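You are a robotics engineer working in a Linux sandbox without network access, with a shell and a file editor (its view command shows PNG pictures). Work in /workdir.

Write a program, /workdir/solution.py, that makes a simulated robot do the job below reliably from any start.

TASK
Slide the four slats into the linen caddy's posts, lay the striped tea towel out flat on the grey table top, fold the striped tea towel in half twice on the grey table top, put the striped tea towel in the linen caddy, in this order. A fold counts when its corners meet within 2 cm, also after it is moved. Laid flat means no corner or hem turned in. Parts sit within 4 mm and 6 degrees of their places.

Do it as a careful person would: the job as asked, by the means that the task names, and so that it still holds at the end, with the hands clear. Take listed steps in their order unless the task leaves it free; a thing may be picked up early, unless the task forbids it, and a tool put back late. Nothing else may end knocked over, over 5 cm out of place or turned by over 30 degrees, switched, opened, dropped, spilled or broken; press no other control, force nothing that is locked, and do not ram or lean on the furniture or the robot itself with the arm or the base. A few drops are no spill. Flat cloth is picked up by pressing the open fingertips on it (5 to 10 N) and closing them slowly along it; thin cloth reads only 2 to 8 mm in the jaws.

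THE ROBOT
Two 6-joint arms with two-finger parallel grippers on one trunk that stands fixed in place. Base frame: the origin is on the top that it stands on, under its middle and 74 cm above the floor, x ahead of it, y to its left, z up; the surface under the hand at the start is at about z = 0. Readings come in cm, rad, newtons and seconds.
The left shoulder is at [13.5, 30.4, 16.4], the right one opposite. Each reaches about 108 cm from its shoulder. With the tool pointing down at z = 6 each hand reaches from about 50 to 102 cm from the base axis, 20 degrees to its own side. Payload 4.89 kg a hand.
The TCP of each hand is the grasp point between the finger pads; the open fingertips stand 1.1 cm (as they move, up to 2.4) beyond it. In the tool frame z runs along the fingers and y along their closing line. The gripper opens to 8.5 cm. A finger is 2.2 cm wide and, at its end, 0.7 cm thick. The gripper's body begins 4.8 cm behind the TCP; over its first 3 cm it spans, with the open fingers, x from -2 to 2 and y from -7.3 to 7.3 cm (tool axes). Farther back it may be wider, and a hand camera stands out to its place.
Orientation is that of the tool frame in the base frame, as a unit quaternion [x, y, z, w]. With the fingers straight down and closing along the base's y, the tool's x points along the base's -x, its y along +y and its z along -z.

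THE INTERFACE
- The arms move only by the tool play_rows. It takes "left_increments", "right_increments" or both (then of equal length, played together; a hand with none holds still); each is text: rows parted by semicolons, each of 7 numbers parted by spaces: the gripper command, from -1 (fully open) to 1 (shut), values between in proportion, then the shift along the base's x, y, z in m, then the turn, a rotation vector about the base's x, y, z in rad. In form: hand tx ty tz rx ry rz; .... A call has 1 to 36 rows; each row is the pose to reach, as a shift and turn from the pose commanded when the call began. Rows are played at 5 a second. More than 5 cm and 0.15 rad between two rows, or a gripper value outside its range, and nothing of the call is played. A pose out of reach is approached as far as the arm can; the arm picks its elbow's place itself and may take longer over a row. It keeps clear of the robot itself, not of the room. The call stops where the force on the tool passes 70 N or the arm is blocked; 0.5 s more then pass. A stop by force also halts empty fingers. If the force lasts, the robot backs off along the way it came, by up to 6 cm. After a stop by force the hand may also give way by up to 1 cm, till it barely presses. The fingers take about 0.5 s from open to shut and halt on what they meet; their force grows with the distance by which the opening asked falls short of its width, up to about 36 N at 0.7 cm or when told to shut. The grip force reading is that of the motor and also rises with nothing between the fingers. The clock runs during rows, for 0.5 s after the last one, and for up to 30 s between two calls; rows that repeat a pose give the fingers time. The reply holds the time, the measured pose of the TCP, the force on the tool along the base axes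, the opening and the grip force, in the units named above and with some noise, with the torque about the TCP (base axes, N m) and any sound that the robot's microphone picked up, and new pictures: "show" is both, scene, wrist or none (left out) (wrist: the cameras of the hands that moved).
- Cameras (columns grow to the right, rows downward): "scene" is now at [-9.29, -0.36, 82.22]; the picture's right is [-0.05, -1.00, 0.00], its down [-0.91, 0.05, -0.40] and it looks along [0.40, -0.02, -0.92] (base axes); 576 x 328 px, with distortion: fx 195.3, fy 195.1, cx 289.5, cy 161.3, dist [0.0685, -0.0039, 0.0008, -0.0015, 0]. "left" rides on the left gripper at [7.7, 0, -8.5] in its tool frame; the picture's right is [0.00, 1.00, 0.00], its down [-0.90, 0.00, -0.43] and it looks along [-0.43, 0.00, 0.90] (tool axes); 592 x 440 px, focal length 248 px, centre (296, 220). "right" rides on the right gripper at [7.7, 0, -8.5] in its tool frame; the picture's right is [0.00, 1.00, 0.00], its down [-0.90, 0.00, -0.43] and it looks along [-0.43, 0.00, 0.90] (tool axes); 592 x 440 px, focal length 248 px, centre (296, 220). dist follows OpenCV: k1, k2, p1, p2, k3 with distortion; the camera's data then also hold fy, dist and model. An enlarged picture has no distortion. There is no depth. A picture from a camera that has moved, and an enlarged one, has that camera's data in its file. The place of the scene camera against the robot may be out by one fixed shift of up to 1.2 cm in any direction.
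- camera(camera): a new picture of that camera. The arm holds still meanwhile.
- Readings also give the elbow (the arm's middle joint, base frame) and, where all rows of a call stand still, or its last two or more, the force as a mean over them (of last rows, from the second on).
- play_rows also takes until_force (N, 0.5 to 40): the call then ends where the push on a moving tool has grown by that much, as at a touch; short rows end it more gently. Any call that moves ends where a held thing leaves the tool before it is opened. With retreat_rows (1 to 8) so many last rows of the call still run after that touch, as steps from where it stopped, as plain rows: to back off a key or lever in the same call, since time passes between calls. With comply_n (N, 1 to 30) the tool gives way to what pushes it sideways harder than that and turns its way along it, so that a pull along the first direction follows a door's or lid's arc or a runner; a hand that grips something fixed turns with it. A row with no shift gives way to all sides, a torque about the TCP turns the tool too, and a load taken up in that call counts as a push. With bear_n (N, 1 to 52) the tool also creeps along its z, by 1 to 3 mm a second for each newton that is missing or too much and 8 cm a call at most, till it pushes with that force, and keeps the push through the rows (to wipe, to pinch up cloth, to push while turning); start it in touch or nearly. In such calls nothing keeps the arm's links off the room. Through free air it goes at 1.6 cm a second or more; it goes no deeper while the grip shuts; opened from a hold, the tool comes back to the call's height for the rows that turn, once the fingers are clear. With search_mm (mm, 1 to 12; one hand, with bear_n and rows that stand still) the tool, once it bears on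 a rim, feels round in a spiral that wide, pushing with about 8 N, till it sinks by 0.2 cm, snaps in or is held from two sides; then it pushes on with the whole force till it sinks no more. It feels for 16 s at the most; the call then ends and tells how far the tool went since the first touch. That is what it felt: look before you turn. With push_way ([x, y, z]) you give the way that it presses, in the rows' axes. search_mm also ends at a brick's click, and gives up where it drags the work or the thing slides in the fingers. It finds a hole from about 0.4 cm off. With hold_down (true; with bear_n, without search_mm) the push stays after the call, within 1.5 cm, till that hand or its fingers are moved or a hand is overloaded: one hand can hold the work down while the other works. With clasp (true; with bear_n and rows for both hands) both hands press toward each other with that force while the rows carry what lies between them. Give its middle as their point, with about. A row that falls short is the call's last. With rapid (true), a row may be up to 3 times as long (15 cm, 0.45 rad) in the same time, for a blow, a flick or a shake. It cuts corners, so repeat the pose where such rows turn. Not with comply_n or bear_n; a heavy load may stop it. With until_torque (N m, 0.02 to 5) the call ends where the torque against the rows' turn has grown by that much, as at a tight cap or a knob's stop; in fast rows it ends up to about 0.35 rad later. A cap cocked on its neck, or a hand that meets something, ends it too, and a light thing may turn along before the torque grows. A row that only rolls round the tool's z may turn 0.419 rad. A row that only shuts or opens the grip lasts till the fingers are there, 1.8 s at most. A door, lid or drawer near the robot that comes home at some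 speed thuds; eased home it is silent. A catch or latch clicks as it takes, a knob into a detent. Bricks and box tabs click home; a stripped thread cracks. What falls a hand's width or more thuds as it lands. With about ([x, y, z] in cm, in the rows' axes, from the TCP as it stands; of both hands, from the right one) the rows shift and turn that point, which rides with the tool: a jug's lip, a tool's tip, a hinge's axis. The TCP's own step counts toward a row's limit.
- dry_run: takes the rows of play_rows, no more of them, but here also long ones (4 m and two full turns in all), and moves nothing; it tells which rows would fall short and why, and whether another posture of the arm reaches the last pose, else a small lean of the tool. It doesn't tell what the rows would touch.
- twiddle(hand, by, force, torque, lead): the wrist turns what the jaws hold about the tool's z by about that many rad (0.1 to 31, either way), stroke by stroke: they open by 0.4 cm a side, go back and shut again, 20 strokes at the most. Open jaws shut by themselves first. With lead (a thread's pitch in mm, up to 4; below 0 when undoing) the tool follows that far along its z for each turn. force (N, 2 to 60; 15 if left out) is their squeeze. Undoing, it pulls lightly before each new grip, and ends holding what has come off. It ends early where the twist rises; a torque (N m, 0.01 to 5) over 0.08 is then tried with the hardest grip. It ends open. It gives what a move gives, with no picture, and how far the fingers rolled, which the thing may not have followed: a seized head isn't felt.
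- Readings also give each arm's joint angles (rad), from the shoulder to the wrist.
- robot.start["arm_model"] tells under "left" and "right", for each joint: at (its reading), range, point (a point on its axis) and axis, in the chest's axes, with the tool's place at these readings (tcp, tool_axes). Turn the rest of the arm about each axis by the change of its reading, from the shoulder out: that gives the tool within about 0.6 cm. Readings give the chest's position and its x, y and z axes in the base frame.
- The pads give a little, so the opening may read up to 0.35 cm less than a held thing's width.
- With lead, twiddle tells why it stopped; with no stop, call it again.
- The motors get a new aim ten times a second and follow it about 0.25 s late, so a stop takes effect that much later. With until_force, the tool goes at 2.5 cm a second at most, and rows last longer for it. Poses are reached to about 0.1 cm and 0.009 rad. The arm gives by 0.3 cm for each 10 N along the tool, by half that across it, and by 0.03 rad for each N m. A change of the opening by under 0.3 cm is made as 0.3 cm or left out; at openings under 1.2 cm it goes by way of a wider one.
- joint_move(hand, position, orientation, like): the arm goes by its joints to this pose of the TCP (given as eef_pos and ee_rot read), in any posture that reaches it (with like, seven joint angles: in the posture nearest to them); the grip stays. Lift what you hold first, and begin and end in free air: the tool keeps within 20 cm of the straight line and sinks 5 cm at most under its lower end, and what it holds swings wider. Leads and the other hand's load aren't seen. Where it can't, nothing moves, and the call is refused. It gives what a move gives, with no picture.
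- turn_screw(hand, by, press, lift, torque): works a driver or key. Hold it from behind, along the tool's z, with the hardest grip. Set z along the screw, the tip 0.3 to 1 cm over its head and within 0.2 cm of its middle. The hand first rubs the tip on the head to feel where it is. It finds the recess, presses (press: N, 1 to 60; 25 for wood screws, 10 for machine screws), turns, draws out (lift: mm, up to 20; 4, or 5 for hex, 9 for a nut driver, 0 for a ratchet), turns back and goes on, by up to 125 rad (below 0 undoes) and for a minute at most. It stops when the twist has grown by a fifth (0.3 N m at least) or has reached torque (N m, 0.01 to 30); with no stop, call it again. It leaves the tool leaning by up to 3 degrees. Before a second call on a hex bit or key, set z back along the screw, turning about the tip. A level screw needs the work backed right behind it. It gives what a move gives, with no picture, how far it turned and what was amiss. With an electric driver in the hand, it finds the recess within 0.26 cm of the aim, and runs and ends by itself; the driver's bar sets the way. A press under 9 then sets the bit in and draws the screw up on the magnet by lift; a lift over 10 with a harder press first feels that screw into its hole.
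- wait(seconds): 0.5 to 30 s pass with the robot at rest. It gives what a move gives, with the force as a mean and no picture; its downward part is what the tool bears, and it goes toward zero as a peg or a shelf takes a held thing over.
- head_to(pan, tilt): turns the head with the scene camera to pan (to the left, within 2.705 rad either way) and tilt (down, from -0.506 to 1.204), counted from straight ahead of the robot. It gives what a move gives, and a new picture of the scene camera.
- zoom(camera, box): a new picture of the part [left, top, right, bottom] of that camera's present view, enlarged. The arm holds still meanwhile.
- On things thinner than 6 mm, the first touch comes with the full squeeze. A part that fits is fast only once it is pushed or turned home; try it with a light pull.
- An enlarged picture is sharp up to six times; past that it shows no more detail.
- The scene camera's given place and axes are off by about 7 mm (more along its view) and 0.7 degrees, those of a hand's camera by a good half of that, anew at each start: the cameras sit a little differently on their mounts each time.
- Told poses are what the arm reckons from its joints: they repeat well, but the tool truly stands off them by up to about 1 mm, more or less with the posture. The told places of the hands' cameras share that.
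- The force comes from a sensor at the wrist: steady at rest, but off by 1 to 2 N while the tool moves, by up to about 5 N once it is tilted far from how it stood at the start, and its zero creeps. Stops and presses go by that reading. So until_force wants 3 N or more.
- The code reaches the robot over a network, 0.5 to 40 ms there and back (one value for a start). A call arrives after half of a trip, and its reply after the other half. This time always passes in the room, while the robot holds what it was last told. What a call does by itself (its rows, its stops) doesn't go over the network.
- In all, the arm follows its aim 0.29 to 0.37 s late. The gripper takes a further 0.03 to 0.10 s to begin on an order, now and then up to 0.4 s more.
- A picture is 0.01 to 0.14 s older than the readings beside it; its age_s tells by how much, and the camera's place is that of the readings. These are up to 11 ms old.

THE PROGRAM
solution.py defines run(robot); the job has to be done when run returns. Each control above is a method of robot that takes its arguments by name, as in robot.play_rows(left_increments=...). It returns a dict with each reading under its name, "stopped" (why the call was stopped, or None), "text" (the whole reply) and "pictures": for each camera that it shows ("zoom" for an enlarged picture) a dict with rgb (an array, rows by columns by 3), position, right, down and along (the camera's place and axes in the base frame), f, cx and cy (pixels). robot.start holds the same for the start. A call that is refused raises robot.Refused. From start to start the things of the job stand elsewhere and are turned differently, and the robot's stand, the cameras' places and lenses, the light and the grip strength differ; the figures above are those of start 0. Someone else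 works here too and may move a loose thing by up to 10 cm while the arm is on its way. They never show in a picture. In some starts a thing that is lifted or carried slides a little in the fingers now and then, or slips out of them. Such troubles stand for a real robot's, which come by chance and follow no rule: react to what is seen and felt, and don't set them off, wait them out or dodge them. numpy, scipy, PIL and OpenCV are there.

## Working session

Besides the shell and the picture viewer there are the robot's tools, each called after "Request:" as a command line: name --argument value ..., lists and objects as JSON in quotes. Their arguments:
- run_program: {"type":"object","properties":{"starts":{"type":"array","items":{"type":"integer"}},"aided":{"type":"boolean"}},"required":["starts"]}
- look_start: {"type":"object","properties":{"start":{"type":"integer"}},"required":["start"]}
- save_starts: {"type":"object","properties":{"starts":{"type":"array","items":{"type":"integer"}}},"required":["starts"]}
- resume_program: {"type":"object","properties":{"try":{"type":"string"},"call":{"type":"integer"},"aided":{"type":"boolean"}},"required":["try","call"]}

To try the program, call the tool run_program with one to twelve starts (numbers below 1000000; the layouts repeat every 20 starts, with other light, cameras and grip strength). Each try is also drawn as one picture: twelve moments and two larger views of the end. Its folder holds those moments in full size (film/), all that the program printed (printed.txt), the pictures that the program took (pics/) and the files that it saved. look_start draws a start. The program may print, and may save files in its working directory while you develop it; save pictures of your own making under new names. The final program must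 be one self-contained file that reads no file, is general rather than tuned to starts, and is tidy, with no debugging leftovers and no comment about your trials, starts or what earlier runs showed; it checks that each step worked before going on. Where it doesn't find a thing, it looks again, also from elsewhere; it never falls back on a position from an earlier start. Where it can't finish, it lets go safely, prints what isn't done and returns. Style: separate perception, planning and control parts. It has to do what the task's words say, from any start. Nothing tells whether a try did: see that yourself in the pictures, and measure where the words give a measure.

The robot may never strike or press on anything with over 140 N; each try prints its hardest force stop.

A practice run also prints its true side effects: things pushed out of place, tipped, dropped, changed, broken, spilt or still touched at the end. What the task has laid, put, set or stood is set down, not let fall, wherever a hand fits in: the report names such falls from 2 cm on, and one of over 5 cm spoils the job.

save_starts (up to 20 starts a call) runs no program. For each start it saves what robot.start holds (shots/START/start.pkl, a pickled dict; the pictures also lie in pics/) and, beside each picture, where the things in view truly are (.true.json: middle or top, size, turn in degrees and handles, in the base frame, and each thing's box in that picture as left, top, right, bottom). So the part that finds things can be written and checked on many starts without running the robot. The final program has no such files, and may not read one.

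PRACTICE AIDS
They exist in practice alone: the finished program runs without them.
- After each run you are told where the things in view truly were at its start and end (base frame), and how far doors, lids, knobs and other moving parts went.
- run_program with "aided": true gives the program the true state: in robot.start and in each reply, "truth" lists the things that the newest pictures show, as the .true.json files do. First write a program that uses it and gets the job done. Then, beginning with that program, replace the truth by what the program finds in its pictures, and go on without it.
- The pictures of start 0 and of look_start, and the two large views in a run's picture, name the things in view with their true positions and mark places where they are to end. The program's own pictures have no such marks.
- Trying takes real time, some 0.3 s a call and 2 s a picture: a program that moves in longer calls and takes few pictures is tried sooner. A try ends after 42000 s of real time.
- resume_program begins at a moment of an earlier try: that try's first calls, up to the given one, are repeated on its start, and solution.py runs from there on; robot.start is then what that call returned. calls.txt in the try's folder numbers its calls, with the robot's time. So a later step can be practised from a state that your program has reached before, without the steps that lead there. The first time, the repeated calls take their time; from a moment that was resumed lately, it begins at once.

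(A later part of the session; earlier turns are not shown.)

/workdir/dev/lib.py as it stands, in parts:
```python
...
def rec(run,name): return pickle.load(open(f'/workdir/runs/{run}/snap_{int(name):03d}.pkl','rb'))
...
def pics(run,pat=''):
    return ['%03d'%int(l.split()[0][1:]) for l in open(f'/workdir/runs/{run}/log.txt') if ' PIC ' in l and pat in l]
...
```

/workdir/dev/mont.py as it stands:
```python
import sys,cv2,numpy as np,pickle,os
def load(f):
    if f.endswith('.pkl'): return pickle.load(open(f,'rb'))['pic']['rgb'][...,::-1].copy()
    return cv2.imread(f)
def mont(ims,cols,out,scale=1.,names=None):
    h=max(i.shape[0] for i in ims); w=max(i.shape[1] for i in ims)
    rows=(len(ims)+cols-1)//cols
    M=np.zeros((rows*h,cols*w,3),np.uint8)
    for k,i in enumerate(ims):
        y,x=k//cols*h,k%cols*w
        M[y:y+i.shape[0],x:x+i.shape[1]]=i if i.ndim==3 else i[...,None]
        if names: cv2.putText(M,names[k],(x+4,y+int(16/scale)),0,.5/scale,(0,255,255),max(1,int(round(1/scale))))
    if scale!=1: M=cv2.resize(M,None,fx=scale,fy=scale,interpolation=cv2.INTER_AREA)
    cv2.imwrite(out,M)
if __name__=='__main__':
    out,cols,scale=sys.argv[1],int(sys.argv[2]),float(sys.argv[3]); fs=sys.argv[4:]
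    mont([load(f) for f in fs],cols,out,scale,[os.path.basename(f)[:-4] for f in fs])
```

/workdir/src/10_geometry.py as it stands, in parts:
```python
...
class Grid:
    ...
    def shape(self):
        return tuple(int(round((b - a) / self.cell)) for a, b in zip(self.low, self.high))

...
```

View /workdir/v/a.png

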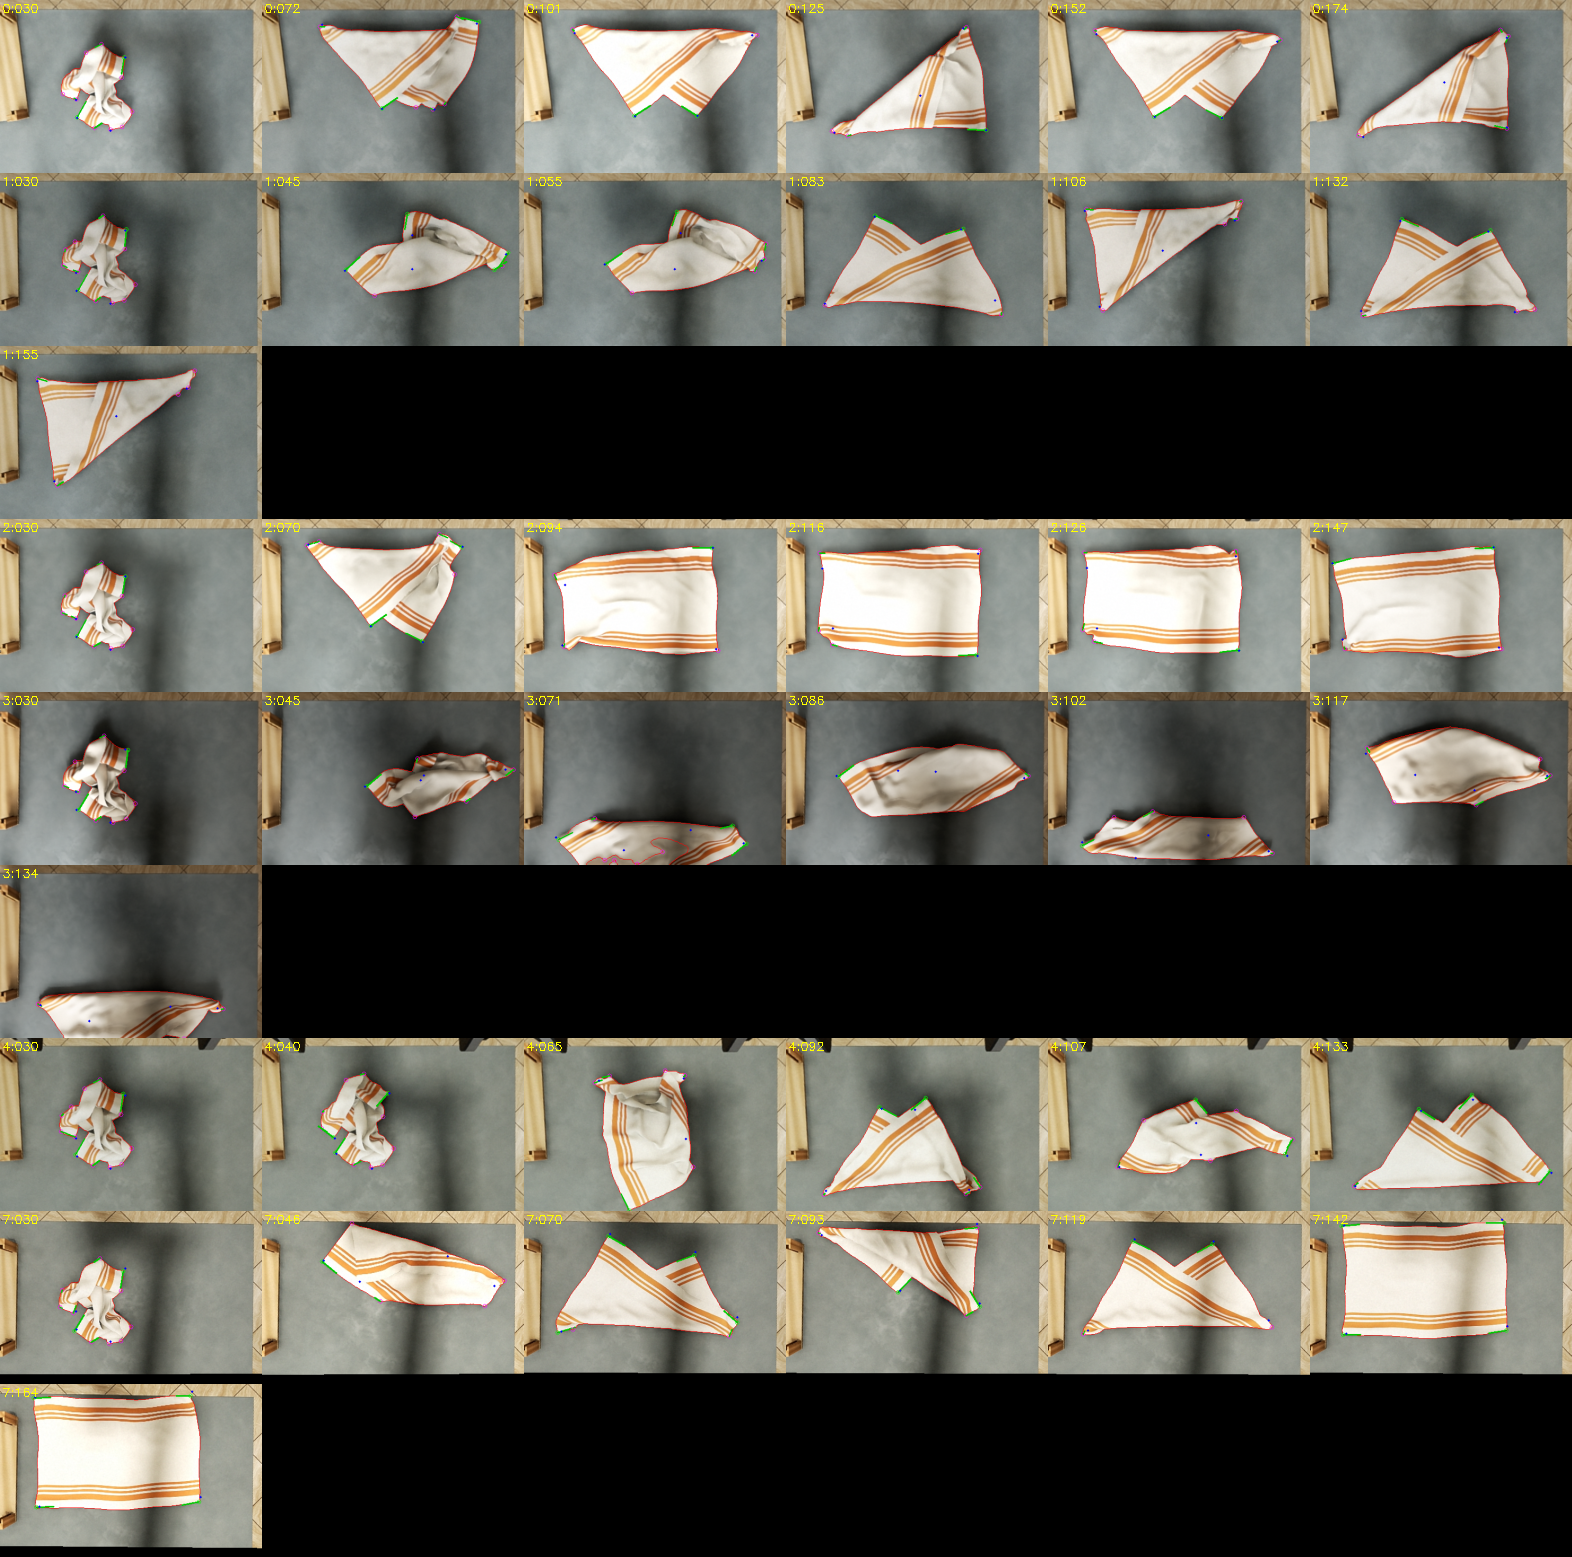

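```bash
cd /workdir; cat > dev/peeks.py <<'EOF'
import sys; sys.path.insert(0,'/workdir/dev')
from lib import *
ims=[];names=[]
for a in sys.argv[3:]:
    run,lo,hi=a.split(':')
    for p in pics(run,sys.argv[2]):
        if int(lo)<=int(p)<=int(hi):
            im=rec(run,p)['pic']['rgb'][...,::-1]; w=1560//int(sys.argv[1]); ims.append(cv2.resize(im,(w,w*im.shape[0]//im.shape[1]),interpolation=cv2.INTER_AREA)); names.append(run.split('start')[1]+':'+p)
mont(ims,int(sys.argv[1]),'/workdir/v/a.png',1,names)
EOF
python3 dev/peeks.py 4 peek 014_start2:71:170 014_start7:120:190 014_start4:134:160; grep -E "TOWEL|stretching|shaking|PIC.*overview|SETBACK" runs/014_start2/log.txt | cut -c1-260; sed -n '/#70 /,/#94 /p' runs/014_start2/log.txt | grep "^#" | sed 's/ T\[[^]]*\]//g' | cut -c1-200
```

```text
#3 PIC scene search/overview/look ([[32.4, -29.8, 0.1], [35.9, -20.3, 0.1], [41.0, -20.1, 0.1], [53.1, -34.0, 0.1]], 0.21, 6.2)
#30 PIC right spread/look/overview/look ([[32.4, -29.8, 0.1], [35.9, -20.3, 0.1], [41.0, -20.1, 0.1], [53.1, -34.0, 0.1]], 0.21, 6.2)
TOWEL  area 0.22 size [12.48 18.21 18.06 15.  ] uneven 5.5 oblong [[35.8, -20.3], [47.7, -16.7], [53.4, -34.0], [35.4, -35.3]] [([53.3, -33.9], 0.96), ([56.9, -27.4], 0.39), ([35.9, -20.4], 1.05), ([33.1, -25.1], 0.48)]
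  > stretching_pinches {left: P([ 36.4  -22.09   2.45] y150.02), right: P([ 52.14 -32.56   2.45] y-24.66)} (0.0s)
#70 PIC right spread/look/overview/look ([[38.9, -29.4, 0.1], [62.1, -11.7, 0.1], [34.5, -44.1, 0.1], [61.5, -55.4, 0.1]], 0.51, 3.1)
TOWEL  area 0.55 size [29.37 44.02 29.23 15.93] uneven 3.2 oblong [[39.0, -29.1], [62.2, -11.1], [61.9, -55.1], [34.7, -44.4]] [([34.7, -44.1], 1.07), ([61.4, -55.2], 0.74), ([65.2, -48.9], 0.4), ([63.1, -14.5], 0.39), ([62.1, -11.2], 0.4), ([39.0, -29.4], 1.0
  > stretching_pinches {left: P([ 61.48 -13.09   2.45] y72.23), right: P([ 36.31 -43.47   2.45] y-116.56)} (0.0s)
#94 PIC right spread/look/overview/look ([[50.7, -10.2, 0.1], [33.5, -9.4, 0.1], [32.5, -53.0, 0.1], [61.2, -52.1, 0.1]], 0.84, 3.3)
TOWEL  area 0.90 size [21.21 45.62 29.58 44.08] uneven 3.0 oblong [[32.8, -9.7], [53.8, -7.1], [61.3, -52.1], [31.7, -53.8]] [([61.1, -52.0], 1.05), ([53.5, -7.1], 0.3)]
  > stretching_pinches {left: P([52.8  -8.93  2.45] y68.24), right: P([ 59.94 -50.7    2.45] y-90.30)} (0.0s)
#116 PIC right spread/look/overview/look ([[55.3, -8.8, 0.1], [38.4, -11.8, 0.1], [30.5, -52.8, 0.1], [59.5, -52.9, 0.1]], 0.91, 2.6)
TOWEL  area 0.99 size [24.   45.7  30.09 44.37] uneven 2.9 oblong [[36.0, -8.8], [60.0, -8.2], [60.7, -53.9], [30.6, -52.9]] [([30.7, -52.8], 1.03)]
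  > stretching_pinches {left: P([38.64 -9.4   2.45] y112.70), right: P([ 59.26 -52.25   2.45] y-48.96)} (0.0s)
  ! check_hold SETBACK the towel is not in the fingers
#126 PIC right spread/look/overview/look ([[55.4, -9.6, 0.1], [38.4, -12.5, 0.1], [32.0, -52.6, 0.1], [58.8, -51.7, 0.1]], 0.87, 2.7)
TOWEL  area 0.93 size [25.64 43.63 28.21 41.24] uneven 2.8 oblong [[34.4, -11.5], [59.9, -8.6], [60.2, -52.3], [32.0, -52.6]] [([32.1, -52.5], 1.01), ([34.4, -11.8], 0.56)]
  > stretching_pinches {left: P([ 38.84 -10.08   2.45] y118.79), right: P([ 33.16 -51.11   2.45] y-83.67)} (0.0s)
#147 PIC right spread/look/overview/look ([[56.8, -4.9, 0.1], [35.2, -7.8, 0.6], [32.9, -52.1, 0.1], [61.3, -50.6, 0.1]], 0.89, 1.9)
TOWEL  area 0.96 size [25.27 45.89 29.47 44.55] uneven 1.9 oblong [[32.1, -8.3], [57.1, -5.0], [61.4, -50.7], [32.0, -52.9]] [([61.3, -50.6], 0.99), ([57.0, -5.1], 1.03)]
  > stretching_pinches {left: P([56.17 -6.64  2.45] y104.13), right: P([ 60.02 -49.32   2.45] y-87.44)} (0.0s)
#70 PIC right spread/look/overview/look ([[38.9, -29.4, 0.1], [62.1, -11.7, 0.1], [34.5, -44.1, 0.1], [61.5, -55.4, 0.1]], 0.51, 3.1)
#71 t=111.4 spread/lay_out/pinch/travel/move | l [61.49, -13.12, 4.02] y-107.8 F[0.8, 0.4, 0.6] op3.64 | r [36.28, -43.42, 3.93] y63.4 F[-0.3, -0.2, -0.2] op3.6 
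#72 t=113.7 spread/lay_out/pinch/push | l [61.51, -13.15, 2.45] y-107.8 F[0.3, 0.5, 1.9] op3.67 STOP stopped in row 9 (left hand): the force on the tool changed by as much as was asked; the c
#73 t=115.8 spread/lay_out/pinch/push | r [36.3, -43.44, 2.47] y63.4 F[-0.2, 0.1, 2.2] op3.6 STOP stopped in row 8 (right hand): the force on the tool changed by as much as was asked; the 
#74 t=118.9 spread/lay_out/pinch | l [61.55, -13.22, 2.57] y-107.9 F[0.0, 0.9, 5.2] op0.24 | r [36.35, -43.49, 2.54] y63.3 F[-1.5, 1.1, 2.6] op0.24 
#75 t=119.8 spread/lay_out/pinch/shift/move | l [61.54, -13.17, 3.73] y-107.9 F[0.5, 0.1, -0.4] op0.24 | r [36.26, -43.46, 3.73] y63.3 F[0.0, 0.2, -0.4] op0.24 
#76 t=124.3 spread/lay_out/move | l [46.07, -11.35, 38.49] y-90.1 F[1.0, -0.7, 0.0] op0.24 | r [45.96, -49.71, 38.44] y90.2 F[-0.3, -0.1, -0.6] op0.24 
#77 t=125.3 spread/lay_out/rest | l [46.07, -11.36, 38.48] y-90.1 F[1.0, -0.5, 0.0] op0.24 | r [45.96, -49.72, 38.45] y90.2 F[-0.6, 0.2, -0.6] op0.24 
#78 t=126.2 spread/lay_out/move | l [46.04, -10.78, 38.45] y-90.1 F[0.9, -0.3, 0.0] op0.24 | r [45.91, -50.29, 38.44] y90.2 F[-0.3, 0.7, -0.7] op0.24 
#79 t=127.2 spread/lay_out/move | l [45.99, -10.26, 38.45] y-90.1 F[0.6, -1.3, -0.1] op0.24 | r [45.92, -50.91, 38.41] y90.2 F[0.5, 1.1, -0.6] op0.24 
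#80 t=128.1 spread/lay_out/move | l [46.01, -9.66, 38.44] y-90.1 F[0.4, -1.6, -0.5] op0.24 | r [45.95, -51.5, 38.39] y90.2 F[-0.4, 1.9, -0.7] op0.24 
#81 t=129.0 spread/lay_out/move | l [46.01, -9.76, 38.42] y-90.1 F[0.3, -4.7, -0.3] op0.24 | r [45.95, -52.65, 38.37] y90.2 F[-0.2, 5.0, -0.6] op0.24 
#82 t=131.7 spread/lay_out/move | l [67.05, -9.61, 33.41] y-90.2 F[0.6, -2.1, 0.3] op0.24 | r [66.92, -51.99, 33.41] y90.2 F[-0.3, 1.6, -0.5] op0.24 
#83 t=133.2 spread/lay_out/rest | l [67.03, -9.63, 33.43] y-90.2 F[0.4, -1.7, -0.3] op0.24 | r [66.93, -52.0, 33.41] y90.2 F[-0.1, 1.9, -0.6] op0.24 
#84 t=138.1 spread/lay_out | l [34.07, -9.65, 2.97] y-90.2 F[1.3, -0.4, 0.9] op0.24 | r [33.94, -52.04, 2.9] y90.2 F[0.1, 1.2, -0.3] op0.24 
#85 PIC left spread/lay_out/release/peek/look ([[50.7, -10.2, 0.1], [34.1, -8.1, 0.5], [33.9, -53.6, 0.4], [62.1, -51.7, 0.1]], 0.82, 2.8)
#86 PIC right spread/lay_out/release/peek/look ([[50.7, -10.2, 0.1], [34.1, -8.1, 0.5], [33.9, -53.6, 0.4], [62.1, -51.7, 0.1]], 0.82, 2.8)
#87 t=139.3 spread/lay_out/release/grip | l [34.06, -9.65, 2.97] y-90.2 F[1.0, 0.3, 0.4] op3.64 | r [33.94, -52.04, 2.89] y90.2 F[0.2, 0.2, -0.5] op3.64 
#88 PIC left spread/lay_out/release/peek/look ([[50.7, -10.2, 0.1], [34.4, -9.2, 0.1], [32.3, -53.3, 0.2], [62.1, -51.7, 0.1]], 0.84, 3.4)
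#89 PIC right spread/lay_out/release/peek/look ([[50.7, -10.2, 0.1], [34.4, -9.2, 0.1], [32.3, -53.3, 0.2], [62.1, -51.7, 0.1]], 0.84, 3.4)
#90 t=140.3 spread/lay_out/release/release/grip | l [34.07, -9.65, 2.97] y-90.2 F[0.9, 0.2, 0.3] op3.64 | r [33.94, -52.04, 2.89] y90.2 F[0.0, 0.1, -0.3] op3.64 
#91 t=142.4 spread/lay_out/release/release/move | l [30.0, -9.61, 6.14] y-90.2 F[0.4, 0.4, -0.2] op3.64 | r [29.94, -52.05, 6.12] y90.2 F[-0.1, 0.2, -0.6] op3.64 
#92 t=146.9 spread/look/overview/travel/move | l [47.99, 41.95, 29.98] y-0.2 F[0.3, -0.3, -0.2] op8.5 | r [49.23, -33.27, 44.4] y-0.0 F[0.0, 1.0, -0.3] op8.47 
#93 t=147.9 spread/look/overview/rest | l [47.98, 41.93, 29.98] y-0.2 F[0.4, -0.6, 0.2] op8.5 | r [49.23, -33.29, 44.39] y-0.0 F[-0.1, 0.9, -0.5] op8.47 
#94 PIC right spread/look/overview/look ([[50.7, -10.2, 0.1], [33.5, -9.4, 0.1], [32.5, -53.0, 0.1], [61.2, -52.1, 0.1]], 0.84, 3.3)
```

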